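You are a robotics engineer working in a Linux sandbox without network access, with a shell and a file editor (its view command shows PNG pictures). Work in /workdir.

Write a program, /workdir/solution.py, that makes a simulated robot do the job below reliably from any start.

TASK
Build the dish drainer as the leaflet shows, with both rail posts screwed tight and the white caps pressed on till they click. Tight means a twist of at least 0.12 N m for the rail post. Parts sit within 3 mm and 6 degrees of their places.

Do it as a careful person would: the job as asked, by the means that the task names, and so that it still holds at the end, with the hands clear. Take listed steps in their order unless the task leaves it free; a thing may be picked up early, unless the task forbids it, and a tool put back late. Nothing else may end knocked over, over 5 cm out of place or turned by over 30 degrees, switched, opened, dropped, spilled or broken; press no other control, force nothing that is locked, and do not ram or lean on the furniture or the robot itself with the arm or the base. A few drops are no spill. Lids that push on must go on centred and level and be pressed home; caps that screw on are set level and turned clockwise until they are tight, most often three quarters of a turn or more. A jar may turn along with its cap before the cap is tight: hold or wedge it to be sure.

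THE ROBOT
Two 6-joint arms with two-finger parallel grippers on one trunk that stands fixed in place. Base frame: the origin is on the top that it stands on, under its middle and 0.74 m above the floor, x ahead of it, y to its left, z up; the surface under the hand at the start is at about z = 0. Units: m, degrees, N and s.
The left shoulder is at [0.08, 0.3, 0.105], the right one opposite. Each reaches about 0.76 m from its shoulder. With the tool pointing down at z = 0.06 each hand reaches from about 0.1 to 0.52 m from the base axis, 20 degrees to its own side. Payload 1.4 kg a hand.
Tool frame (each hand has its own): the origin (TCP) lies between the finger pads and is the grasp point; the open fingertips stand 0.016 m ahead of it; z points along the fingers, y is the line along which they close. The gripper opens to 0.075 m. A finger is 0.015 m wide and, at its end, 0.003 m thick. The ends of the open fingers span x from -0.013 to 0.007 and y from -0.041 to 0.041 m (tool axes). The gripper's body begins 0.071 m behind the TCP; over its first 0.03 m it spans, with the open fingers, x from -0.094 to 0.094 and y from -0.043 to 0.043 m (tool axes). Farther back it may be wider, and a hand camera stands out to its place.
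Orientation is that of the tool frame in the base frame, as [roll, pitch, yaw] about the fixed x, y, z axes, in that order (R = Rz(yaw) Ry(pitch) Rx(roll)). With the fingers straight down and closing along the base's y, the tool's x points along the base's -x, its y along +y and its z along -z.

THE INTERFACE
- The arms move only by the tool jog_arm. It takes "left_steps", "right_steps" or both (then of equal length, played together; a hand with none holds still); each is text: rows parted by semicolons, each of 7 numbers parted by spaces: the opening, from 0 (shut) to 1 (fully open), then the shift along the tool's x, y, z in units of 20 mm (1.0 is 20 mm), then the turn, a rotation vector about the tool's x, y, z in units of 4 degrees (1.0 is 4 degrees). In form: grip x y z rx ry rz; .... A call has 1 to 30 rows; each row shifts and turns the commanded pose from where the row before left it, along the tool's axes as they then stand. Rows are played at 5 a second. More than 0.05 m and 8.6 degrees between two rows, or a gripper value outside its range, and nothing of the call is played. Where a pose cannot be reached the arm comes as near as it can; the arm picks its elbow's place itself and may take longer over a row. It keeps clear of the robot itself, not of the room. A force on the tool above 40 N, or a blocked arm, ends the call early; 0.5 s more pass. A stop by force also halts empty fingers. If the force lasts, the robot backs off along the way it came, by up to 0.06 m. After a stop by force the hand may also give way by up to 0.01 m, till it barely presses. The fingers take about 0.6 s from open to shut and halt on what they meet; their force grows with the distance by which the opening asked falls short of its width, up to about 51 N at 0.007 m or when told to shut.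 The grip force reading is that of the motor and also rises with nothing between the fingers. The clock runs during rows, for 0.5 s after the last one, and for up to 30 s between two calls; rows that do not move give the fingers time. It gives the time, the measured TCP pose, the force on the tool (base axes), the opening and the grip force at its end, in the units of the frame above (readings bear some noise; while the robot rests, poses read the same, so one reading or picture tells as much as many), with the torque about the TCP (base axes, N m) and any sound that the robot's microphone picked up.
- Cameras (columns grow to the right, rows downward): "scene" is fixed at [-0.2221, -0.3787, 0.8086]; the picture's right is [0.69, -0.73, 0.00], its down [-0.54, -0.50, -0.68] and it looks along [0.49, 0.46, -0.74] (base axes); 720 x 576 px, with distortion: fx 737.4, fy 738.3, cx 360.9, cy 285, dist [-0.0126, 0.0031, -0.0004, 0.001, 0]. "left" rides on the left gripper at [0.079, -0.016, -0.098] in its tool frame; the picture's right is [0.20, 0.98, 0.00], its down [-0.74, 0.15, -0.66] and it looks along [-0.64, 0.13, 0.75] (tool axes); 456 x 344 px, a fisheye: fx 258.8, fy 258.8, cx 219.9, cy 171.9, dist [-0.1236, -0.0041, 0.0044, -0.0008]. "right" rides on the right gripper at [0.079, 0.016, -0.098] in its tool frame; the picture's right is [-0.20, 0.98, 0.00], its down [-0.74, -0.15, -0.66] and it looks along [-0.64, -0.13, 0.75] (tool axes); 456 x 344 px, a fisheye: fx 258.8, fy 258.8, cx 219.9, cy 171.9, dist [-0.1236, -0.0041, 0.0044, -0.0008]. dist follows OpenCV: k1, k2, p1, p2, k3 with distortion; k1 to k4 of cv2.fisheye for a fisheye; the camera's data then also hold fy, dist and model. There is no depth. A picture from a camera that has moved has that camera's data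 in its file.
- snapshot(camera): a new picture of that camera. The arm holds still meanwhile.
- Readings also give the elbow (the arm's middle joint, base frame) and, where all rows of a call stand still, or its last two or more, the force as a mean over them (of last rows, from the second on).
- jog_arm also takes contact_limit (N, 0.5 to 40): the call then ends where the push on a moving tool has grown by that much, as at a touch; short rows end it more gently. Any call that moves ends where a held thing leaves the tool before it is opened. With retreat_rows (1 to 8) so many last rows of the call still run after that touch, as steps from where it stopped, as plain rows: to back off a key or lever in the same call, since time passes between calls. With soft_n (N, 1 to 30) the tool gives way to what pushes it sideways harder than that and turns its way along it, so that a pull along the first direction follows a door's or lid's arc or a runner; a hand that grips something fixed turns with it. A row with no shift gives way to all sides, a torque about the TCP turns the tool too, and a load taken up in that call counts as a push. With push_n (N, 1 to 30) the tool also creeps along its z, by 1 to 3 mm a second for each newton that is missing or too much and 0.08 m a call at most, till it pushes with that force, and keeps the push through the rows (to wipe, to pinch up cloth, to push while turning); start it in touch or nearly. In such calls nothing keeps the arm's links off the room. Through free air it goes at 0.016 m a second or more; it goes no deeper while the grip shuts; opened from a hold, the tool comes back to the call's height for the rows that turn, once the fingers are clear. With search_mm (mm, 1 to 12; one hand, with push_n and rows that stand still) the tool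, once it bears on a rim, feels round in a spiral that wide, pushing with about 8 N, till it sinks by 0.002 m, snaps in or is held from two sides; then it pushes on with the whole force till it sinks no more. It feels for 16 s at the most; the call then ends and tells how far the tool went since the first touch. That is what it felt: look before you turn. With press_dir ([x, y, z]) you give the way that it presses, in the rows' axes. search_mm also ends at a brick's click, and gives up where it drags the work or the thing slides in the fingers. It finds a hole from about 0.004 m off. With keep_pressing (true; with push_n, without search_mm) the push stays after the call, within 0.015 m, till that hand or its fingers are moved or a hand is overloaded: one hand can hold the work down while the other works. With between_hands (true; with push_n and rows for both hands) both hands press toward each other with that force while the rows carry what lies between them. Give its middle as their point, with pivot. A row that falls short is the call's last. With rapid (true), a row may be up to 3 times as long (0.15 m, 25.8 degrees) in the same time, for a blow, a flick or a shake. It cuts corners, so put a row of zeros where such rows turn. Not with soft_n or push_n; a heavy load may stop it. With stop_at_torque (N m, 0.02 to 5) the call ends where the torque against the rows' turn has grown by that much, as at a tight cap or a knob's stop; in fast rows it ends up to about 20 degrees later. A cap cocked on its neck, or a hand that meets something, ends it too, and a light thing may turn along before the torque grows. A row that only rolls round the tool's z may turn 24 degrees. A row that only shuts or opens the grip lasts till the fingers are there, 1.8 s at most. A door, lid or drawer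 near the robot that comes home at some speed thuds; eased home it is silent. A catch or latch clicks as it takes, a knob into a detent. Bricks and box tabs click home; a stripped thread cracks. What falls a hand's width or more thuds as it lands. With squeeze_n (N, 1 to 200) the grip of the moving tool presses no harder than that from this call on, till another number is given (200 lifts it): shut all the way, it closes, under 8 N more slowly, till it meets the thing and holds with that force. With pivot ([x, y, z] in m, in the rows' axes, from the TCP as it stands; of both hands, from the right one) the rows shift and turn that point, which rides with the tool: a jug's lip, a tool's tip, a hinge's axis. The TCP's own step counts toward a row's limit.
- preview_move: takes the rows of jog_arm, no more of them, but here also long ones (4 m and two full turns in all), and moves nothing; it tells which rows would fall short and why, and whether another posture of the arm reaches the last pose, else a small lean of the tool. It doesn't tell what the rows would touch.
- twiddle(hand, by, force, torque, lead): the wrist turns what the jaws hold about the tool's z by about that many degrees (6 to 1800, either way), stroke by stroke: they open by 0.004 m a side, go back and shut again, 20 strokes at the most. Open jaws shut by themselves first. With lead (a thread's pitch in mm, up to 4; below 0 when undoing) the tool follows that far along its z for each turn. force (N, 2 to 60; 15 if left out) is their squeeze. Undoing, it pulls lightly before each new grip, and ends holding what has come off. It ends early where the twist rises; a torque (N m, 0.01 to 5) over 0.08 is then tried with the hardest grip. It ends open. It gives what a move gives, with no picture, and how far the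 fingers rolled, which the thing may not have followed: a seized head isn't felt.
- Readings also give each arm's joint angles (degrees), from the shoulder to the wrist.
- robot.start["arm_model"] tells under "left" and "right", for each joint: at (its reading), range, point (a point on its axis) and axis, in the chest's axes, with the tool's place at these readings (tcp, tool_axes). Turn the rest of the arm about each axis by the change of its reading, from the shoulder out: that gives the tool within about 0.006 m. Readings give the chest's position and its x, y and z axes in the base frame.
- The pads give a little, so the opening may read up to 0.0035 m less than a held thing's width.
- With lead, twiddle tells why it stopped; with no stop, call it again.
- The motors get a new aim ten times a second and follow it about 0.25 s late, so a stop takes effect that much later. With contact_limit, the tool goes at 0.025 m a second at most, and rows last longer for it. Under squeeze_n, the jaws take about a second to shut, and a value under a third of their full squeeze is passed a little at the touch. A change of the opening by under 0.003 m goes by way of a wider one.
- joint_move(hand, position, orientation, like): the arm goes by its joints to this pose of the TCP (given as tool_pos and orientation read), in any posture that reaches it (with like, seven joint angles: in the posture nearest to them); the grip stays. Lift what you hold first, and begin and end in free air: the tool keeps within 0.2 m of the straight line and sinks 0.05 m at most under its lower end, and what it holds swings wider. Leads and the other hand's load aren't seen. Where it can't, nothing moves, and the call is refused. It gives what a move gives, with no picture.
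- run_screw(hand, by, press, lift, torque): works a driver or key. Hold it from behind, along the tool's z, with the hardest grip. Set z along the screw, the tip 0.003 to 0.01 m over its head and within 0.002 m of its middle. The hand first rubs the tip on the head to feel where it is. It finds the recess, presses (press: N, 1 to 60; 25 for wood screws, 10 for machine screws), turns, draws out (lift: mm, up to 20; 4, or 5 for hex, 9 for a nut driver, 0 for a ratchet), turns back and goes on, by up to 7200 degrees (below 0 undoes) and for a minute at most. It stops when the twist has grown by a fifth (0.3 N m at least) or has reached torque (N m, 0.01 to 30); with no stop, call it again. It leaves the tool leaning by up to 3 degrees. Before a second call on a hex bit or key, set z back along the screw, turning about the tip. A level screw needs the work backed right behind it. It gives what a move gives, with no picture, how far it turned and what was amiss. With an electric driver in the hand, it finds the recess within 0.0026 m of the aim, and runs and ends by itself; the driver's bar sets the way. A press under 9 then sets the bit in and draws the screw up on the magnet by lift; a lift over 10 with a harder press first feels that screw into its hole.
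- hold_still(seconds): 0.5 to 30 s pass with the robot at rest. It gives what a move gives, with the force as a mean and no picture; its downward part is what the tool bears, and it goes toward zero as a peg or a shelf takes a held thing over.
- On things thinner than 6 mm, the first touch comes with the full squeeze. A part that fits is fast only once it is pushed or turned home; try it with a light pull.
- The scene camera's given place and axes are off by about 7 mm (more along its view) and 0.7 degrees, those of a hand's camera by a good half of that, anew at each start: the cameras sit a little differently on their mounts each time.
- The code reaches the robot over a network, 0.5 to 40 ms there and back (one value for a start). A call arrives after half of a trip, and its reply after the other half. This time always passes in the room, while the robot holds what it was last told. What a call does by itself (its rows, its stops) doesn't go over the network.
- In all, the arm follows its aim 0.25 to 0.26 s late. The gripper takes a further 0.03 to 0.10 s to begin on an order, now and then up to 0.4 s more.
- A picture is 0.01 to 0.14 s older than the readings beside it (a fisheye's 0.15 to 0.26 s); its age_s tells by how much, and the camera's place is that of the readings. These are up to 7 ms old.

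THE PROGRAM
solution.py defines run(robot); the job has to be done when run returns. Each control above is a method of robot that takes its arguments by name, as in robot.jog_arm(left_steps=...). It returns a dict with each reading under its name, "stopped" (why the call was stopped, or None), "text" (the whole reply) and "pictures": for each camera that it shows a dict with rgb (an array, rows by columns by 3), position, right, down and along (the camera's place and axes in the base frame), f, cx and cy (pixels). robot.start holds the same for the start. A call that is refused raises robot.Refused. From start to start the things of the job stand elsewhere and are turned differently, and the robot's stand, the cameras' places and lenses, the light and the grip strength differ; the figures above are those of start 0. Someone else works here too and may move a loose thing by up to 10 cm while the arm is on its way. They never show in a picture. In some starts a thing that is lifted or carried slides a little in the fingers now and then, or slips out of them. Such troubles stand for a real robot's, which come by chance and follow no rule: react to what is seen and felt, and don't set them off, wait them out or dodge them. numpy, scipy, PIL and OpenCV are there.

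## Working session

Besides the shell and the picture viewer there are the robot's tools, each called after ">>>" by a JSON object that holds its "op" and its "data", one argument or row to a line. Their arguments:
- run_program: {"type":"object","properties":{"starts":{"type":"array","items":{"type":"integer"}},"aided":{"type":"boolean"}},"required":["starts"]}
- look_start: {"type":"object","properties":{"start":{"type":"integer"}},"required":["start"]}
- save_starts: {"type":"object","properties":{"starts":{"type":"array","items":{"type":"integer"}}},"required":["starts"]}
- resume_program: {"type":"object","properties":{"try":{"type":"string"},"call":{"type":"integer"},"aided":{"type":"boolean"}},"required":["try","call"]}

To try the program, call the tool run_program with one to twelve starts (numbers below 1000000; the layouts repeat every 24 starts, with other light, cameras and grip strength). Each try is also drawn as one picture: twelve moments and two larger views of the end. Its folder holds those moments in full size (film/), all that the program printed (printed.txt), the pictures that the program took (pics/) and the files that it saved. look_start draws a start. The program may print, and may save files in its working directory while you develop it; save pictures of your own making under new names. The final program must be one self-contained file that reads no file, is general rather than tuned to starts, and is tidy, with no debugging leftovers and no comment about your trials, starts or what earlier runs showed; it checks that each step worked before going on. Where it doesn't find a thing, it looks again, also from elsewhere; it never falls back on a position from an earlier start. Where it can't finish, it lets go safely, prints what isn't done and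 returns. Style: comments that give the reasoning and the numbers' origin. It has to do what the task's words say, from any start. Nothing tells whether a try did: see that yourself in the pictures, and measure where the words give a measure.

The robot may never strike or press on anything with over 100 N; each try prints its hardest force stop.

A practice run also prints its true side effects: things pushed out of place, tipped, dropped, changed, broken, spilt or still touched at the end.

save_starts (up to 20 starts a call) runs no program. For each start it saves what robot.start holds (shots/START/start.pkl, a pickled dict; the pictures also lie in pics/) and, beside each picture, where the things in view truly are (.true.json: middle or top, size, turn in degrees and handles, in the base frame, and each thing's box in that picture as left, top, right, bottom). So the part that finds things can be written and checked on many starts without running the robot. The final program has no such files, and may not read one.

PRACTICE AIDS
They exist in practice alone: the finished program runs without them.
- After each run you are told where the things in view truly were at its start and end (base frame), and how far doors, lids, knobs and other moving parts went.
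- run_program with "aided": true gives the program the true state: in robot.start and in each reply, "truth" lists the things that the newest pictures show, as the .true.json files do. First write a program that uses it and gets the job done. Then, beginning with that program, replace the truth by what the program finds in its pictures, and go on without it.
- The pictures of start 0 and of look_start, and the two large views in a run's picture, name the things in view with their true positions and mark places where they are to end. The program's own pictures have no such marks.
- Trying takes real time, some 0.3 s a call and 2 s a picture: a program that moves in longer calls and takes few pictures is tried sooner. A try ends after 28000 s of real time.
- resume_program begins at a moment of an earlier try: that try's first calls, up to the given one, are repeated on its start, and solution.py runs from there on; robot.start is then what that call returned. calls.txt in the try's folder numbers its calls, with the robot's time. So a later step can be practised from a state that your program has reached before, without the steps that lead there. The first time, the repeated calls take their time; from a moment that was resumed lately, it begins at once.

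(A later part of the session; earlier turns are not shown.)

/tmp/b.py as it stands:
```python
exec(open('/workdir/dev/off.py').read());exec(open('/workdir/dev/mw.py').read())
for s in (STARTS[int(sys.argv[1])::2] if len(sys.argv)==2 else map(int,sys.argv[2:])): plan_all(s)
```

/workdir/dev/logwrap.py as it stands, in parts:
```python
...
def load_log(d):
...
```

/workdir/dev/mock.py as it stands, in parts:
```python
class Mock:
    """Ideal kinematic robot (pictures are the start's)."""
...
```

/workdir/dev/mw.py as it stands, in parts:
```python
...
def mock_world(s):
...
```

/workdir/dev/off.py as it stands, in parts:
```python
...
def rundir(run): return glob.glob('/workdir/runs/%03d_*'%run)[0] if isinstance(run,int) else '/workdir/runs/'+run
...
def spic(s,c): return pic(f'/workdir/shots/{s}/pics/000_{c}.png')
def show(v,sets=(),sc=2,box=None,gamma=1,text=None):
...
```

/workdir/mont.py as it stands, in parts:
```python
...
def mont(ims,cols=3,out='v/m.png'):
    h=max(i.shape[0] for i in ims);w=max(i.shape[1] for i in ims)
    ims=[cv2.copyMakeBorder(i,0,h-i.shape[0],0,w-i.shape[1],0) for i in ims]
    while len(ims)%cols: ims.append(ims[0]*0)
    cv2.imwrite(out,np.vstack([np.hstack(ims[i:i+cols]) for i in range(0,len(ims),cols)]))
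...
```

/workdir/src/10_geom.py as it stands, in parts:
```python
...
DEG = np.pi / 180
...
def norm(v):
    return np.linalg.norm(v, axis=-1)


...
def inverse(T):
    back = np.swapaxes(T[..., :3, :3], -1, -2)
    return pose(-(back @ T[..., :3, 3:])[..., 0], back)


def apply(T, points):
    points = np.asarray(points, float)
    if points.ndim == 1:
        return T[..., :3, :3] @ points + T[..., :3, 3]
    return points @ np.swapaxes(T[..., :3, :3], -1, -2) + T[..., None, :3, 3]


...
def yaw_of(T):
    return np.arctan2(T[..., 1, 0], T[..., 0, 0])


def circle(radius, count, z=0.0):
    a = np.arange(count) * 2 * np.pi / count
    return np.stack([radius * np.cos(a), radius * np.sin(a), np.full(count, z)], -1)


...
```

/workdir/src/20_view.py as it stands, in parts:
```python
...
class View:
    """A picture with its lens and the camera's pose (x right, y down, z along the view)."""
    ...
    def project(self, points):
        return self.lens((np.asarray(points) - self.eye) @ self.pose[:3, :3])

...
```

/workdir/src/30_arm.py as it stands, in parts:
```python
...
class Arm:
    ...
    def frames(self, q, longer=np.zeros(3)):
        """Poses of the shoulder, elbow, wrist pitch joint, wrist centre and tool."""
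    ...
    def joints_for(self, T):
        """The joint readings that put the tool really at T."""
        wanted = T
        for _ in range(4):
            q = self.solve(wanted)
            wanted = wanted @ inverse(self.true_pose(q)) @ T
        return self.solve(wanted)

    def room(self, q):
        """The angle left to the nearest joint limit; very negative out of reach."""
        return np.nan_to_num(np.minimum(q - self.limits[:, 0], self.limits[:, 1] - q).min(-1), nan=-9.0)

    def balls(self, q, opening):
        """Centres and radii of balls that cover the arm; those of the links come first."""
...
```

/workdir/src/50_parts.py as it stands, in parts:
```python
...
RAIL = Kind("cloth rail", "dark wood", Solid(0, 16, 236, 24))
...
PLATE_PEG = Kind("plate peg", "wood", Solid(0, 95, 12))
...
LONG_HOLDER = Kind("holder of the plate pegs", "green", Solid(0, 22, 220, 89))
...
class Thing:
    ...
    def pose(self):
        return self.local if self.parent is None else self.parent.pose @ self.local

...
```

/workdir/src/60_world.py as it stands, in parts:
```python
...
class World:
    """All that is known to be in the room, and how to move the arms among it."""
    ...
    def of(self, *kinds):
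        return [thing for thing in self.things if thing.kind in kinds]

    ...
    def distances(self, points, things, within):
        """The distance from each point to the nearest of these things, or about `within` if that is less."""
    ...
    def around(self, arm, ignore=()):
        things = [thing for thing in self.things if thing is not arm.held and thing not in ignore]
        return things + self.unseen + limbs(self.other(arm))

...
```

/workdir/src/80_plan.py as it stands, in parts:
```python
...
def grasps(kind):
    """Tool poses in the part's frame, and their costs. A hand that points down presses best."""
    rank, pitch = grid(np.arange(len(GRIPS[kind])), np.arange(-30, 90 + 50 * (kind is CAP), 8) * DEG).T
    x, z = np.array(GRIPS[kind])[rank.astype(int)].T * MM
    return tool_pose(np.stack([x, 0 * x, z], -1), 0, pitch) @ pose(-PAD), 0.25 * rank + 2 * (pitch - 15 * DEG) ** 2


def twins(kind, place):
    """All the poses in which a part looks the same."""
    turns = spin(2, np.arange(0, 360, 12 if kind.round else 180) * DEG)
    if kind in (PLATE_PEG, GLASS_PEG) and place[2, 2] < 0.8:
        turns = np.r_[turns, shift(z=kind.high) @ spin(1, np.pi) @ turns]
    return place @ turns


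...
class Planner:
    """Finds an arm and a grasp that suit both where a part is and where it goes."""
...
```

```bash
cd /workdir && python3 /tmp/b.py 0 11; cat > /tmp/a.py <<'E'
exec(open('/workdir/dev/off.py').read());exec(open('/workdir/dev/mw.py').read())
w,base=mock_world(17);pl=Planner(w);r=w.of(RAIL)[0];holds,lik=grasps(RAIL);a=w.arms[0]
print(sorted((round(p.pose[0,3],3),round(p.pose[1,3],3)) for p in w.of(PLATE_PEG)), w.unseen[0].pose[1,3]-.5, w.of(LONG_HOLDER)[0].pose[:2,3])
for T in twins(RAIL,r.pose):
  for i,h in enumerate(holds):
    tool=T@h;q=a.joints_for(tool)
    if a.room(q)<0: continue
    c,rad=a.balls(q[None],.043);out=[]
    for t in w.around(a,[r]):
        g=w.distances(c,[t],.1)[0]-rad
        if g.min()<.008 and t is not w.table: out.append((t.kind.name[:6],int(g.argmin()),int(g.min()*1000)))
    own=apply(inverse(a.frames(q)[0]),c[0,9:]);own[:,2]-=np.clip(own[:,2],0,.264)
    print((tool[:2,3]*1000).astype(int),int(yaw_of(T)/DEG),-30+8*(i%15),(q/DEG).astype(int),int((norm(own)-.045-rad[9:]).min()*1000),out)
E
python3 /tmp/a.py | head -70
```

```text
11 po:R58/2 po:R26/1 ra:R42/4 cu:R18/1 p:L34/1 p:L34/1 p:L34/2 p:L34/1 p:L34/1 p:L18/1 p:L18/1 p:L42/1 p:L18/1 p:L42/2 g:R26/1 g:R18/1 g:R18/1 ca:L18/3 ca:R18/3 ca:R18/3 6s
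[(np.float64(0.191), np.float64(0.3)), (np.float64(0.194), np.float64(0.354)), (np.float64(0.236), np.float64(0.297)), (np.float64(0.239), np.float64(0.351)), (np.float64(0.281), np.float64(0.295)), (np.float64(0.284), np.float64(0.349)), (np.float64(0.326), np.float64(0.293)), (np.float64(0.329), np.float64(0.347)), (np.float64(0.371), np.float64(0.29)), (np.float64(0.374), np.float64(0.344))] 0.47726862141000237 [0.28 0.32]
[179 432] -6 -30 [ 26  17 123  65  15 -28] 45 [('obstac', 8, -8)]
[178 432] -6 -22 [ 28   9 127  61  12 -32] 46 [('obstac', 8, -15)]
[176 432] -6 -14 [ 31   2 131  57   8 -37] 46 [('obstac', 8, -21)]
[175 433] -6 -6 [ 35  -4 135  53   3 -41] 45 [('obstac', 8, -28)]
[174 433] -6 2 [ 40 -11 139  50  -1 -46] 44 [('obstac', 8, -36)]
[173 433] -6 10 [ 45 -17 143  48  -7 -51] 43 [('obstac', 8, -43)]
[172 433] -6 18 [ 52 -22 146  46 -15 -57] 45 [('obstac', 8, -51)]
[171 433] -6 26 [ 60 -25 149  45 -23 -63] 49 [('obstac', 8, -59)]
[170 433] -6 34 [ 68 -26 151  45 -32 -71] 52 [('obstac', 8, -66)]
[169 433] -6 42 [ 77 -25 152  46 -41 -81] 50 [('obstac', 8, -73)]
[169 433] -6 50 [ 85 -20 153  49 -49 -92] 50 [('obstac', 9, 6), ('obstac', 8, -77)]
[168 433] -6 58 [  93  -12  153   53  -56 -107] 47 [('obstac', 9, 4), ('obstac', 8, -77)]
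[154 435] -6 -30 [ 29  13 128  63  16 -31] 40 [('obstac', 8, -14)]
[153 435] -6 -22 [ 32   5 132  59  13 -36] 42 [('obstac', 8, -21)]
[152 435] -6 -14 [ 36  -1 135  56   9 -41] 44 [('obstac', 8, -28)]
[150 435] -6 -6 [ 40  -8 139  53   4 -46] 46 [('obstac', 8, -36)]
[149 435] -6 2 [ 45 -15 142  51  -1 -51] 47 [('obstac', 8, -44)]
[148 435] -6 10 [ 52 -20 145  50  -8 -58] 48 [('obstac', 8, -52)]
[147 435] -6 18 [ 60 -24 147  49 -16 -65] 48 [('obstac', 8, -60)]
[146 436] -6 26 [ 68 -26 149  50 -25 -73] 45 [('obstac', 8, -67)]
[145 436] -6 34 [ 78 -25 150  51 -33 -83] 43 [('obstac', 8, -73)]
[145 436] -6 42 [ 87 -22 151  54 -41 -94] 42 [('obstac', 8, -77)]
[144 436] -6 50 [  95  -15  150   57  -48 -107] 43 [('obstac', 8, -77)]
[203 430] -6 -30 [ 23  21 117  67  14 -26] 51 [('holder', 87, 7), ('obstac', 8, -3)]
[202 430] -6 -22 [ 25  14 122  62  11 -30] 52 [('obstac', 8, -9)]
[201 430] -6 -14 [ 28   6 126  57   7 -33] 51 [('obstac', 8, -15)]
[200 430] -6 -6 [ 31   0 131  53   3 -37] 49 [('obstac', 8, -21)]
[199 430] -6 2 [ 35  -6 135  49  -1 -41] 46 [('obstac', 8, -28)]
[198 430] -6 10 [ 40 -13 140  46  -7 -45] 42 [('obstac', 8, -35)]
[197 430] -6 18 [ 45 -18 144  43 -14 -50] 42 [('obstac', 8, -43)]
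[196 430] -6 26 [ 52 -23 148  40 -21 -55] 45 [('obstac', 8, -50)]
[195 430] -6 34 [ 59 -26 151  39 -30 -61] 51 [('obstac', 8, -58)]
[194 431] -6 42 [ 67 -26 154  38 -39 -68] 60 [('obstac', 8, -65)]
[194 431] -6 50 [ 75 -24 156  38 -49 -77] 55 [('obstac', 9, 4), ('obstac', 8, -71)]
[193 431] -6 58 [ 83 -18 156  41 -57 -88] 48 [('obstac', 9, 2), ('obstac', 8, -76)]
[193 431] -6 66 [  90   -8  156   45  -65 -104] 45 [('obstac', 8, -76)]
[129 437] -6 -30 [ 33   9 133  61  18 -35] 38 [('obstac', 8, -21)]
[128 438] -6 -22 [ 36   1 136  58  14 -40] 42 [('obstac', 8, -28)]
[127 438] -6 -14 [ 40  -6 139  55  10 -45] 47 [('obstac', 8, -36)]
[126 438] -6 -6 [ 46 -13 142  54   4 -51] 51 [('obstac', 8, -44)]
[125 438] -6 2 [ 52 -18 144  53  -1 -58] 47 [('obstac', 8, -52)]
[123 438] -6 10 [ 60 -23 146  52  -9 -65] 43 [('obstac', 8, -60)]
[122 438] -6 18 [ 69 -26 148  53 -17 -74] 40 [('obstac', 8, -68)]
[121 438] -6 26 [ 78 -26 149  54 -25 -83] 38 [('obstac', 8, -74)]
[121 438] -6 34 [ 88 -23 149  56 -33 -94] 38 [('obstac', 8, -78)]
[120 438] -6 42 [  96  -17  148   60  -40 -107] 38 [('obstac', 8, -78)]
[228 427] -6 -30 [ 21  25 111  70  13 -24] 58 [('holder', 87, 6), ('obstac', 8, 1)]
[227 427] -6 -22 [ 23  18 116  64  10 -27] 60 [('obstac', 8, -3)]
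[226 427] -6 -14 [ 25  11 121  59   7 -30] 59 [('obstac', 8, -9)]
[225 427] -6 -6 [ 28   4 126  53   3 -34] 56 [('obstac', 8, -15)]
[224 427] -6 2 [ 31  -2 132  49  -1 -37] 52 [('obstac', 8, -21)]
[223 428] -6 10 [ 35  -9 137  44  -6 -41] 47 [('obstac', 8, -28)]
[222 428] -6 18 [ 40 -14 141  40 -12 -44] 44 [('obstac', 8, -35)]
[221 428] -6 26 [ 45 -20 146  36 -20 -48] 44 [('obstac', 8, -41)]
[220 428] -6 34 [ 52 -23 150  33 -28 -53] 49 [('obstac', 8, -48)]
[219 428] -6 42 [ 59 -26 154  31 -37 -58] 58 [('obstac', 8, -55)]
[218 428] -6 50 [ 66 -26 157  28 -46 -63] 62 [('obstac', 9, 1), ('obstac', 8, -62)]
[218 428] -6 58 [ 73 -23 160  27 -56 -70] 52 [('obstac', 9, 0), ('obstac', 8, -68)]
[218 428] -6 66 [ 80 -17 161  27 -65 -80] 47 [('obstac', 8, -74)]
[104 440] -6 -30 [ 37   4 138  59  20 -39] 40 [('obstac', 8, -28)]
[103 440] -6 -22 [ 41  -3 140  57  16 -45] 46 [('obstac', 8, -36)]
[102 440] -6 -14 [ 46 -10 143  55  11 -51] 47 [('obstac', 8, -44)]
[101 440] -6 -6 [ 52 -16 145  54   5 -58] 43 [('obstac', 8, -52)]
[100 440] -6 2 [ 60 -22 146  54  -1 -66] 39 [('obstac', 8, -60)]
[ 99 441] -6 10 [ 69 -25 147  54  -9 -74] 36 [('obstac', 8, -68)]
[ 98 441] -6 18 [ 78 -26 148  56 -17 -84] 35 [('obstac', 8, -74)]
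[ 97 441] -6 26 [ 88 -24 148  58 -25 -94] 36 [('obstac', 8, -78)]
[ 96 441] -6 34 [  97  -20  147   61  -32 -106] 36 [('obstac', 8, -79)]
[253 424] -6 -30 [ 19  29 104  72  12 -22] 65 [('holder', 87, 4), ('obstac', 8, 6)]Exception ignored on flushing sys.stdout:
BrokenPipeError: [Errno 32] Broken pipe
```

```bash
cd /workdir && python3 /tmp/a.py | sed -n '70,200p' | grep -v "8, -[1-9][0-9]"
```

```text
[253 424] -6 -30 [ 19  29 104  72  12 -22] 65 [('holder', 87, 4), ('obstac', 8, 6)]
[252 424] -6 -22 [ 21  22 110  66   9 -25] 68 [('obstac', 8, 1)]
[251 425] -6 -14 [ 23  15 116  60   6 -28] 68 [('obstac', 8, -3)]
[250 425] -6 -6 [ 25   8 121  54   3 -31] 66 [('obstac', 8, -9)]
[278 422] -6 -30 [ 17  34  97  76  11 -20] 70 [('holder', 87, 3)]
[277 422] -6 -22 [ 19  27 103  69   9 -23] 76 [('obstac', 8, 6)]
[276 422] -6 -14 [ 20  19 110  62   6 -26] 78 [('obstac', 8, 1)]
[275 422] -6 -6 [ 22  12 116  55   2 -28] 77 [('obstac', 8, -3)]
[274 422] -6 2 [ 25   6 122  49  -1 -31] 74 [('obstac', 8, -9)]
```

```bash
cd /workdir && cat > /tmp/a.py <<'E'
exec(open('/workdir/dev/off.py').read());exec(open('/workdir/dev/mw.py').read())
ims=[]
for s in (11,17,3):
    robot=Mock(s);w=World(robot);a=w.arms[0];v=View(spic(s,'scene'))
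    c,r=a.balls(a.q[None],.075);sets=[]
    for p,rr in list(zip(c[0],r))[5:26]:
        sets.append(v.project(p+circle(rr,30)@v.pose[:3,:3].T))
    ims.append(show(v,[np.concatenate(sets[:4]),np.concatenate(sets[17:20])],sc=2,box=(180,-40,480,200),gamma=.7))
mont(ims,3)
E
python3 /tmp/a.py; ls runs/016_start17/ runs/016_start17/film
```

```text
runs/016_start17/:
calls.txt
film
film.png
log.pkl
out.txt
pics
printed.txt
solution.py

runs/016_start17/film:
00_0s.png
01_6s.png
02_11s.png
03_11s.png
04_18s.png
05_27s.png
06_33s.png
07_39s.png
08_45s.png
09_45s.png
10_52s.png
11_55s.png
```

View /workdir/v/m.png

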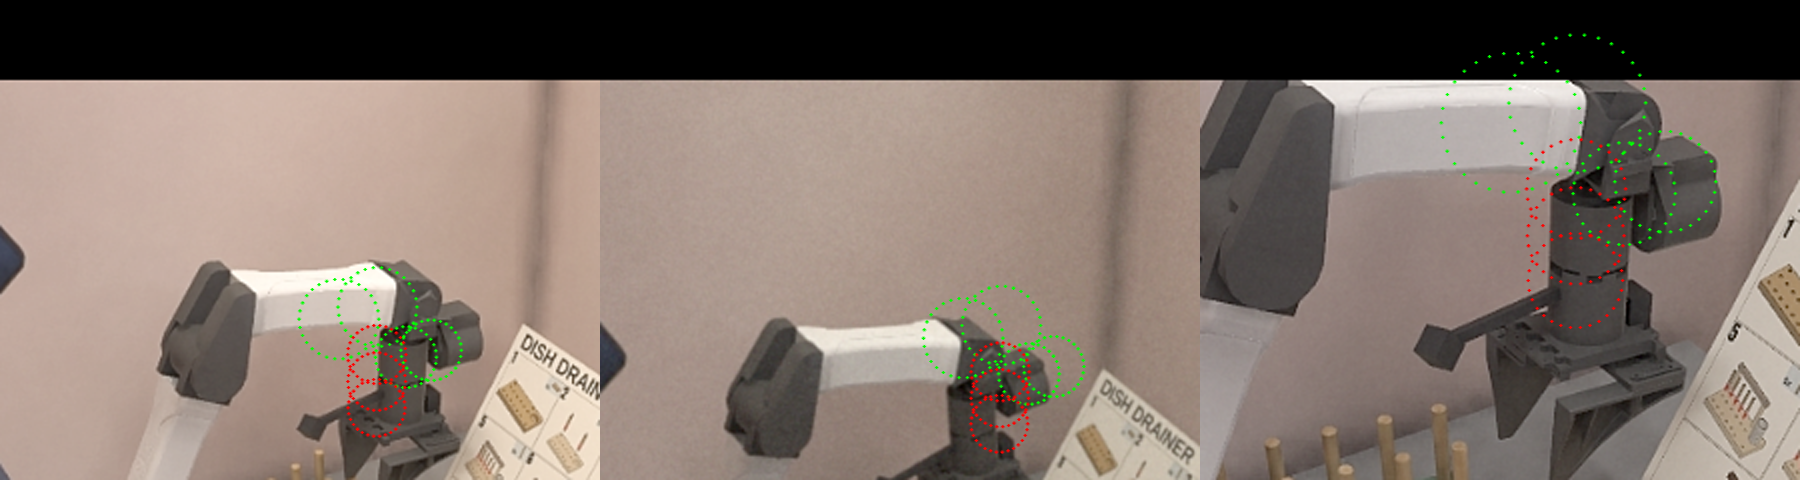

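```bash
cd /workdir && ls runs; grep -l "drag" runs/*/out.txt; sed -n '/live from/,$p' runs/012_start0/out.txt | cut -c1-150 | head -30; sed -n '/live from/,$p' runs/015_start0/out.txt | cut -c1-190 | head -20; grep -n "def lean_on" -A4 dev/*.py; grep -n "def grip" -A3 dev/h.py
```

```text
003_start0
004_start0
005_start0
006_start0
007_start0
008_start0
009_start0
009_start24
010_start0
011_start0
012_start0
013_start0
014_start0
015_start0
016_start1
016_start13
016_start17
016_start19
016_start2
016_start20
016_start6
016_start9
017_start11
017_start16
017_start22
017_start23
017_start8
017_start9
runs/011_start0/out.txt
runs/013_start0/out.txt
runs/014_start0/out.txt
--- live from here
25 sight 0 0.95 11.3 [ 0.94 -0.89 -0.28] [385.    76.   -90.87]
26 ('start', -12, 1) TIP [-0.26  0.55  5.86] tilt -11.0 F [ 3.7 -1.   0.9] dq [ 0.27  1.22 -2.06  2.43 -0.62 -0.41] None
27 down TIP [-0.66  0.7   0.93] tilt -12.0 F [ 1.9 -0.7  2.8] dq [ 0.14  0.32 -1.22  1.88 -0.46 -0.24] None
28 upright TIP [ 0.56  2.15 -6.13] tilt -2.4 F [-2.6  0.1 -1.3] dq [ 0.07 -0.99  0.47 -1.87  0.26  0.04] None
29 ('push', -25) TIP [  0.69   1.99 -18.11] tilt -0.8 F [-3.5  1.9  1.5] dq [-0.08 -1.37  0.06  0.51  0.29  0.14] None
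{"left joints allow a turn about the tool's z of": [120.0, -120.0]}
30 ('push', -30) TIP [  0.85   1.84 -18.31] tilt -0.8 F [-2.   0.3  3.5] dq [-0.1  -1.58 -0.85  1.63  0.3   0.16] None
{"left joints allow a turn about the tool's z of": [120.0, -120.0]}
31 ('push', -35) TIP [  1.46   2.01 -18.72] tilt -0.9 F [-3.7  0.4  6.4] dq [-0.06 -1.82 -1.64  2.56  0.29  0.12] None
{"left joints allow a turn about the tool's z of": [120.0, -120.0]}
32 ('push', -40) TIP [  1.77   2.02 -19.02] tilt -0.9 F [-4.   0.8  8.9] dq [-0.05 -2.03 -2.52  3.66  0.28  0.12] None
{"left joints allow a turn about the tool's z of": [120.0, -120.0]}
33 ('push', -45) TIP [  2.56   2.11 -19.24] tilt -1.1 F [-4.   1.6 12.8] dq [-0.03 -2.39 -3.21  4.5   0.28  0.09] None
{"left joints allow a turn about the tool's z of": [120.0, -120.0]}
34 ('push', -50) TIP [  4.19   2.19 -19.64] tilt -1.7 F [-4.6  1.  16.4] dq [ 0.03 -3.02 -3.45  4.76  0.24  0.11] None
{"left joints allow a turn about the tool's z of": [120.0, -120.0]}
35 ('push', -55) TIP [  6.18   1.65 -20.16] tilt -2.6 F [-6.   1.1 18.2] dq [-0.03 -3.9  -3.28  4.58  0.22  0.12] None
{"left joints allow a turn about the tool's z of": [120.0, -120.0]}
36 ('push', -60) TIP [ 10.27   1.87 -20.74] tilt -3.5 F [-6.8  1.6 18.8] dq [-0.01 -4.33 -3.54  4.36  0.25  0.07] None
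{"left joints allow a turn about the tool's z of": [120.0, -120.0]}
37 ('push', -30) TIP [ 11.09   2.21 -18.97] tilt -3.1 F [-4.1  2.   1.1] dq [-0.01 -1.81  0.41 -1.71  0.27  0.01] None
{"left joints allow a turn about the tool's z of": [120.0, -120.0]}
38 ('push', -15) TIP [  8.03   2.18 -17.42] tilt -1.9 F [-1.7  1.1 -5.8] dq [-0.05 -0.56  1.81 -3.15  0.27 -0.  ] None
{"left joints allow a turn about the tool's z of": [120.0, -120.0]}
39 ('push', -10) TIP [  2.7    1.65 -16.75] tilt -0.6 F [-1.9  1.2 -6.1] dq [-0.02 -0.15  1.92 -2.37  0.04 -0.07] None
{"left joints allow a turn about the tool's z of": [120.0, -120.0]}
40 ('push', -5) TIP [ -3.19   0.73 -15.9 ] tilt 0.5 F [-3.5  0.4 -7.1] dq [-0.02 -0.09  2.44 -1.86 -0.22 -0.03] None
{"left joints allow a turn about the tool's z of": [120.0, -120.0]}
41 ('push', 0) TIP [ -6.61  -0.07 -12.24] tilt 1.4 F [-3.8  0.1 -7.9] dq [ 0.02  0.17  2.2  -0.99 -0.48 -0.03] None
dev/h.py:65:def lean_on(a,q,point,F,M=(0,0,0)): return q+a.rates(q,point).T@np.r_[F,M]/KP
dev/h.py-66-def fit_rod(v,P,r,low,high,piv,ends=(True,False),reaches=(8,5,3,2,1.5)):
dev/h.py-67-    piv=shift(z=piv);mv=lambda x:P@piv@nudge(np.r_[x,0])@inverse(piv)
dev/h.py-68-    x,info,hits=fit_edges(v,lambda x:rod_outline(v.eye,mv(x),r,low,high,ends),[1e-3,1e-3,3e-4,3*DEG,3*DEG],None,reaches)
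dev/h.py-69-    print('   rod',x[:3]*1000,x[3:]/DEG,hits.mean());return mv(x)
49:def grip(a,o,**kw): return a.jog(a.rows([a.aim]*2,o),**kw)
50-def extra(r): return {k:v for k,v in r.items() if k not in('text','pictures','truth','clock') and not any(k.endswith(s) for s in('tool_pos','orientation','ft_force','torque','gripper_width','gripper_force','joint angles','elbow','position','axes','mean force')) and v is not None}
51-def setupL(robot):
52-    arms=[Arm(robot,h) for h in('left','right')];a=L=arms[0]
```

```bash
cd /workdir && sed -n '/live from/,$p' runs/011_start0/out.txt | cut -c1-140 | head -32; sed -n '/live from/,$p' runs/013_start0/out.txt | grep -n "TIP" | cut -c1-170 | head -12; sed -n '/live from/,$p' runs/014_start0/out.txt | cut -c1-170 | head -24; python3 - <<'E'
exec(open('/workdir/dev/off.py').read())
l=load_log(rundir('014_start0'));print(l[-3][2]['text']);print(l[-3][2].keys())
E
```

```text
--- live from here
25 sight 0 0.95 11.3 [ 0.94 -0.89 -0.28] [385.    76.   -90.87]
26 ('start', 12, 0) TIP [-2.98 -1.67  7.03] tilt 12.0 F [-4.5  2.3 -3.1] dq [ 0.06 -0.87  0.57 -0.22  0.65 -0.31] None
27 down TIP [-3.95 -0.01  0.23] tilt 12.2 F [ 1.3 -0.7  6.2] dq [-0.24 -0.89 -1.59  1.65  0.54  0.55] None
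28 drag TIP [-1.61  0.02 -0.28] tilt 12.7 F [-5.5  2.1  1.5] dq [ 0.01 -1.83  0.07  2.47 -0.01  0.13] None
30 upright TIP [ 2.    1.08 -2.45] tilt 0.5 F [1.  0.1 2.2] dq [ 0.15 -1.07 -1.26  2.81  0.01 -0.01] None
31 push TIP [  1.4    0.14 -17.57] tilt -0.1 F [ 2.1 -2.   5.6] dq [-0.01 -0.15 -1.53  1.58  0.08  0.02] None
33 up TIP [-3.23  1.51 10.57] tilt 1.3 F [-0.7 -0.1 -3.3] dq [ 0.1   0.9   0.83 -0.43  0.19  0.06] None
34 ('start', 12, 2) TIP [-2.48  2.43  6.76] tilt 11.8 F [-5.4  0.8 -2.1] dq [-0.23 -1.02  0.83 -0.54  0.63  0.64] None
35 down TIP [-4.    2.38 -0.06] tilt 12.0 F [ 1.1 -1.9  4.8] dq [-0.15 -1.13 -1.21  1.32  0.58  0.46] None
36 drag TIP [ 1.5   2.36 -4.52] tilt 12.5 F [-5.5  1.8 -0.5] dq [ 0.08 -1.34  0.43  1.42 -0.04  0.07] None
38 upright TIP [  1.92   2.22 -12.16] tilt 2.0 F [ 3.3 -0.6  1.6] dq [ 0.14  0.89 -1.52  2.6  -0.17  0.05] None
39 push TIP [  1.95   2.03 -17.62] tilt 0.1 F [ 2.5 -0.9  4.9] dq [ 0.2   0.17 -1.91  1.82 -0.26  0.03] None
41 up TIP [-3.42  1.6  11.17] tilt 1.3 F [-0.2  0.5 -2.9] dq [ 0.38  0.84  0.77 -0.32 -0.31 -0.26] None
42 ('start', -12, 0) TIP [-1.76  0.98  2.95] tilt -11.1 F [ 3.2 -0.4  1.1] dq [ 0.56  0.87 -1.08  1.69 -0.85 -0.77] None
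43 down TIP [0.   0.4  0.31] tilt -11.6 F [-1.4  0.8  7.8] dq [ 0.46 -1.09 -1.75  2.22 -0.78 -0.66] None
44 drag TIP [ 1.94  1.12 -1.26] tilt -13.7 F [ 4.3 -1.2  1.2] dq [ 0.44  0.66 -1.49 -0.84 -0.37 -0.27] None
46 upright TIP [ 1.51  2.22 -5.65] tilt -2.6 F [-2.9  1.2 -3.5] dq [ 0.37 -1.04  0.49 -2.05 -0.05 -0.31] None
47 push TIP [  1.79   1.68 -16.72] tilt -0.9 F [-1.4  0.2  0.8] dq [ 0.17 -0.98 -0.62  0.7   0.12 -0.16] None
49 up TIP [-0.3   1.66 14.59] tilt 0.4 F [-2.   0.8 -3.2] dq [ 0.15  0.45  0.65 -0.7   0.11 -0.18] None
50 ('start', -12, -2) TIP [-0.04 -0.19  4.67] tilt -11.3 F [ 3.9 -0.6  1.7] dq [ 0.68  0.98 -1.44  1.74 -0.84 -0.81] None
51 down TIP [ 0.73 -0.82  0.31] tilt -11.6 F [-0.4  1.8  5.7] dq [ 0.34 -0.91 -1.9   2.2  -0.38 -0.58] None
52 drag TIP [ 2.52  0.86 -2.08] tilt -13.3 F [ 4.6 -2.3  0.8] dq [ 0.33  1.17 -1.87 -0.63  0.26 -0.27] None
54 upright TIP [ 1.67  1.16 -7.69] tilt -2.3 F [-3.   0.5 -2.2] dq [ 0.25 -0.58  0.4  -2.1   0.38 -0.29] None
55 push TIP [  2.09   1.39 -16.17] tilt -0.7 F [-0.4  0.5  1.4] dq [ 0.26 -0.71 -1.08  1.11  0.38 -0.24] None
57 up TIP [-2.88  1.96 12.01] tilt 1.0 F [-1.  -0.5 -2.1] dq [ 0.04  0.62  0.87 -0.48  0.39  0.02] None
real 55 cpu 2
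15:91 ('start', -12, 0) TIP [-1.53  2.3   0.43] lean [-8.1  -7.47] az 40.2 F [3.4 1.7 0.5] [-0.05, 0.06, 0.02] dq [-0.2   1.11 -0.98  1.49 -0.44  0.43] 0.0206 []
16:92 down TIP [ 1.31 -0.55 -1.1 ] lean [-8.78 -7.87] az 39.9 F [3.4 2.  3.4] [-0.11, 0.05, 0.04] dq [ 0.22  0.92 -1.24  1.31 -0.41  0.38] 0.0206 []
17:94 drag TIP [ 1.85 -0.43 -5.26] lean [-9.89 -8.51] az 40.0 F [4.2 3.  1.8] [-0.16, 0.21, 0.05] dq [ 0.11  0.99 -1.48 -0.68 -0.21 -0.02] 0.0206 []
18:96 upright TIP [-2.15 -0.34 -7.13] lean [-1.24 -1.56] az 39.9 F [-4.6 -4.5 -3.3] [0.17, -0.33, -0.03] dq [-0.09 -1.21  1.5  -2.25  0.1  -0.11] 0.0206 []
19:98 push TIP [-6.36 -0.08 -8.03] lean [ 0.48 -0.02] az 40.0 F [-6.1 -4.   3.2] [0.18, -0.38, 0.01] dq [-0.02 -3.09 -0.1  -3.46  0.07 -0.01] 0.0206 []
20:100 turned TIP [-6.1   3.48 -7.19] lean [ 1.13 -0.49] az -18.4 F [-3.9 -4.2  3.6] [-0.11, 0.19, 0.05] dq [-0.18 -3.31  0.47 -2.13 -0.56  1.6 ] 0.0206 []
21:104 back TIP [ 0.46 -0.42 -6.05] lean [ 0.15 -0.12] az 69.8 F [-7.5 -3.2 -2.2] [0.03, -0.04, -0.07] dq [ 0.35 -0.91  0.72 -0.57 -0.81 -0.68] 0.0444 []
22:107 turned TIP [-2.49 -2.55 -6.47] lean [ 0.75 -0.35] az -18.9 F [-2.  -4.9  1.7] [-0.18, 0.22, 0.06] dq [-0.71 -2.54 -0.38 -2.29 -0.9   1.75] 0.0203 []
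23:111 back TIP [ 1.19  0.93 -4.32] lean [ 0.03 -0.39] az 69.9 F [-6.2 -3.8 -2.6] [-0.01, -0.06, -0.07] dq [ 0.43 -1.15  1.3  -1.19 -0.66 -0.74] 0.0455 []
24:114 turned TIP [-1.4  -3.72 -4.8 ] lean [ 0.2  -0.14] az -19.1 F [-2.2 -6.   3.2] [-0.11, 0.19, 0.09] dq [-0.54 -2.63 -0.08 -2.62 -1.53  1.52] 0.0203 []
25:118 back TIP [ 0.41  0.49 -1.25] lean [ 0.16 -0.12] az 69.8 F [-6.  -2.4 -2.5] [0.02, -0.07, -0.05] dq [ 0.47 -0.93  0.52 -0.38 -0.87 -0.78] 0.0455 []
26:121 turned TIP [-1.38 -3.68 -1.76] lean [ 0.04 -0.25] az -18.9 F [-3.7 -6.3  2.7] [-0.07, 0.06, 0.06] dq [-0.53 -3.25  1.04 -3.44 -1.49  1.77] 0.0203 []
--- live from here
159 ('half', 12, 11.9) TIP [-1.22 -1.01 -9.24] lean [0.94 0.34] az 26.6 F [ 1.2 -0.2  1.5] [-0.06, -0.06, 0.04] dq [-0.25 -0.42 -0.98 -0.11  0.9   1.49] 0.0212 []
160 turned TIP [-3.22 -3.24 -8.93] lean [1.15 0.38] az -17.0 F [-4.6 -7.1 -0.6] [0.0, 0.01, 0.08] dq [-0.43 -1.43  0.93 -1.68  0.76  3.68] 0.0212 []
   top 137.63661655736854 0.8666666666666667 board [375.13  65.26] -88.23135017079446
166 ('half', 12, 14.0) TIP [ 5.83  1.85 -7.44] lean [ 0.23 -0.62] az 28.6 F [ 0.8  0.3 -0.4] [-0.04, -0.04, 0.11] dq [-0.33 -0.48 -0.8  -1.59  2.35  2.99] 0.0209 []
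167 turned TIP [ 3.52 -1.61 -6.89] lean [ 0.31 -0.77] az -17.0 F [-4.4 -4.6  0.5] [0.01, 0.04, 0.06] dq [-0.43 -1.79  1.29 -3.05  1.01  3.59] 0.0209 []
   top 137.32390889937776 0.7333333333333333 board [375.12  65.11] -88.23088144854657
173 ('half', 12, 12.8) TIP [ 1.37  2.57 -5.48] lean [ 0.61 -0.26] az 28.5 F [-0.9 -2.3  1. ] [-0.05, -0.01, 0.07] dq [-0.23 -0.84 -0.94 -0.56  2.26  2.92] 0.0209 []
174 turned TIP [ 0.51  2.05 -5.02] lean [ 0.89 -0.63] az -16.5 F [-4.7 -5.2 -0.8] [-0.02, 0.05, 0.08] dq [-0.17 -1.69  0.5  -1.91  1.36  3.7 ] 0.0209 []
   top 137.00462951921125 0.8666666666666667 board [375.68  64.79] -88.16404974760415
180 ('half', 12, 13.4) TIP [-0.31  3.35 -7.45] lean [ 1.06 -0.05] az 28.6 F [-1.3 -1.5 -0.4] [-0.08, -0.01, 0.1] dq [-0.22 -0.59 -1.06 -0.2   2.41  2.92] 0.0209 []
181 turned TIP [-0.1   3.62 -6.83] lean [ 1.21 -0.91] az -16.5 F [-4.4 -4.2  0.6] [-0.1, 0.1, 0.04] dq [-0.21 -1.89  1.17 -2.3   1.79  3.62] 0.0209 []
   top 136.68983162078607 0.8 board [375.2   64.72] -88.1729426161002
187 ('half', 12, 13.4) TIP [ -2.25   3.82 -11.85] lean [1.64 0.13] az 28.8 F [ 0.6 -0.5  0.1] [-0.04, -0.01, 0.08] dq [-0.31 -0.31 -0.7  -0.29  2.73  3.  ] 0.0209 []
188 turned TIP [ -1.4    5.02 -11.25] lean [ 1.77 -0.85] az -16.7 F [-4.2 -4.9  0.6] [-0.03, 0.07, 0.07] dq [-0.21 -1.52  1.38 -2.27  2.06  3.3 ] 0.0209 []
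   top 136.38567637463876 0.6666666666666666 board [374.57  64.65] -88.16242307497232
194 ('half', 12, 13.6) TIP [-0.35  2.95 -6.49] lean [ 0.95 -0.03] az 28.4 F [0.3 0.2 1.5] [-0.03, -0.04, 0.09] dq [-0.18 -0.68 -1.11 -0.11  2.15  2.73] 0.0209 []
195 turned TIP [ 0.47  3.69 -6.27] lean [ 1.06 -1.03] az -16.4 F [-4.  -4.7  0.4] [-0.08, 0.08, 0.08] dq [-0.21 -2.11  1.45 -2.62  1.81  3.75] 0.0212 []
   top 136.21384696201986 0.6666666666666666 board [376.23  65.02] -88.05877473187003
201 ('half', 12, 13.8) TIP [-2.14  3.88 -6.56] lean [ 1.35 -0.19] az 28.7 F [ 0.3 -0.1  1.6] [-0.11, -0.04, 0.07] dq [-0.34 -0.85 -0.93  0.07  2.75  2.92] 0.0212 []
202 turned TIP [-1.81  4.28 -5.97] lean [ 1.6 -0.7] az -16.4 F [-5.3 -4.9  0.2] [0.04, 0.02, 0.09] dq [-0.19 -1.51  0.21 -1.3   1.92  3.63] 0.0212 []
   top 135.7670031764116 0.8 board [375.64  64.61] -88.16659463064912
208 ('half', 12, 13.7) TIP [-1.45  3.49 -8.72] lean [ 1.31 -0.08] az 27.6 F [-2.1 -0.8 -0.3] [-0.05, -0.07, 0.09] dq [-0.16 -0.53 -0.95 -0.06  1.9   1.92] 0.0209 []
209 turned TIP [-1.61  4.46 -8.17] lean [ 1.93 -0.64] az -16.4 F [-5.4 -4.   0.1] [0.0, 0.01, 0.06] dq [-0.28 -0.97 -0.3  -1.05  2.12  3.64] 0.0209 []
clock: 331.4
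left_tool_pos: [0.3024, 0.3005, 0.2066]
left_orientation: [-179.5, 17.7, -178.2]
left_ft_force: [0.8, -0.1, 0.6]
left_wrist_torque: [0.02, 0.0, -0.02]
left_gripper_width: 0.0299
left_gripper_force: 0.0
left_joint angles: [-0.4, -10.2, 0.0, 94.5, 78.0, 89.9, 1.3]
left_elbow: [0.033, 0.3, 0.3651]
right_tool_pos: [0.4521, 0.0001, 0.1292]
right_orientation: [179.0, 35.9, -116.7]
right_ft_force: [-5.7, -2.5, -2.5]
right_wrist_torque: [0.0, -0.06, -0.05]
right_gripper_width: 0.0351
right_gripper_force: 0.1
right_joint angles: [33.6, 29.5, 0.0, 70.2, 48.6, 72.2, -25.0]
right_elbow: [0.1849, -0.217, 0.335]
right joints allow a turn about the tool's z of: [150.0, -90.0]
chest position: [0.0, -0.0001, 0.1048]
chest axes: [[1.0, 0.0, 0.0], [0.0, 1.0, 0.0], [0.0, 0.0, 1.0]]
dict_keys(['stopped', 'text', 'clock', 'left_tool_pos', 'left_orientation', 'left_ft_force', 'left_wrist_torque', 'left_gripper_width', 'left_gripper_force', 'left_joint angles', 'left_elbow', 'right_tool_pos', 'right_orientation', 'right_ft_force', 'right_wrist_torque', 'right_gripper_width', 'right_gripper_force', 'right_joint angles', 'right_elbow', "right joints allow a turn about the tool's z of", 'chest position', 'chest axes', 'pictures', 'real'])
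```

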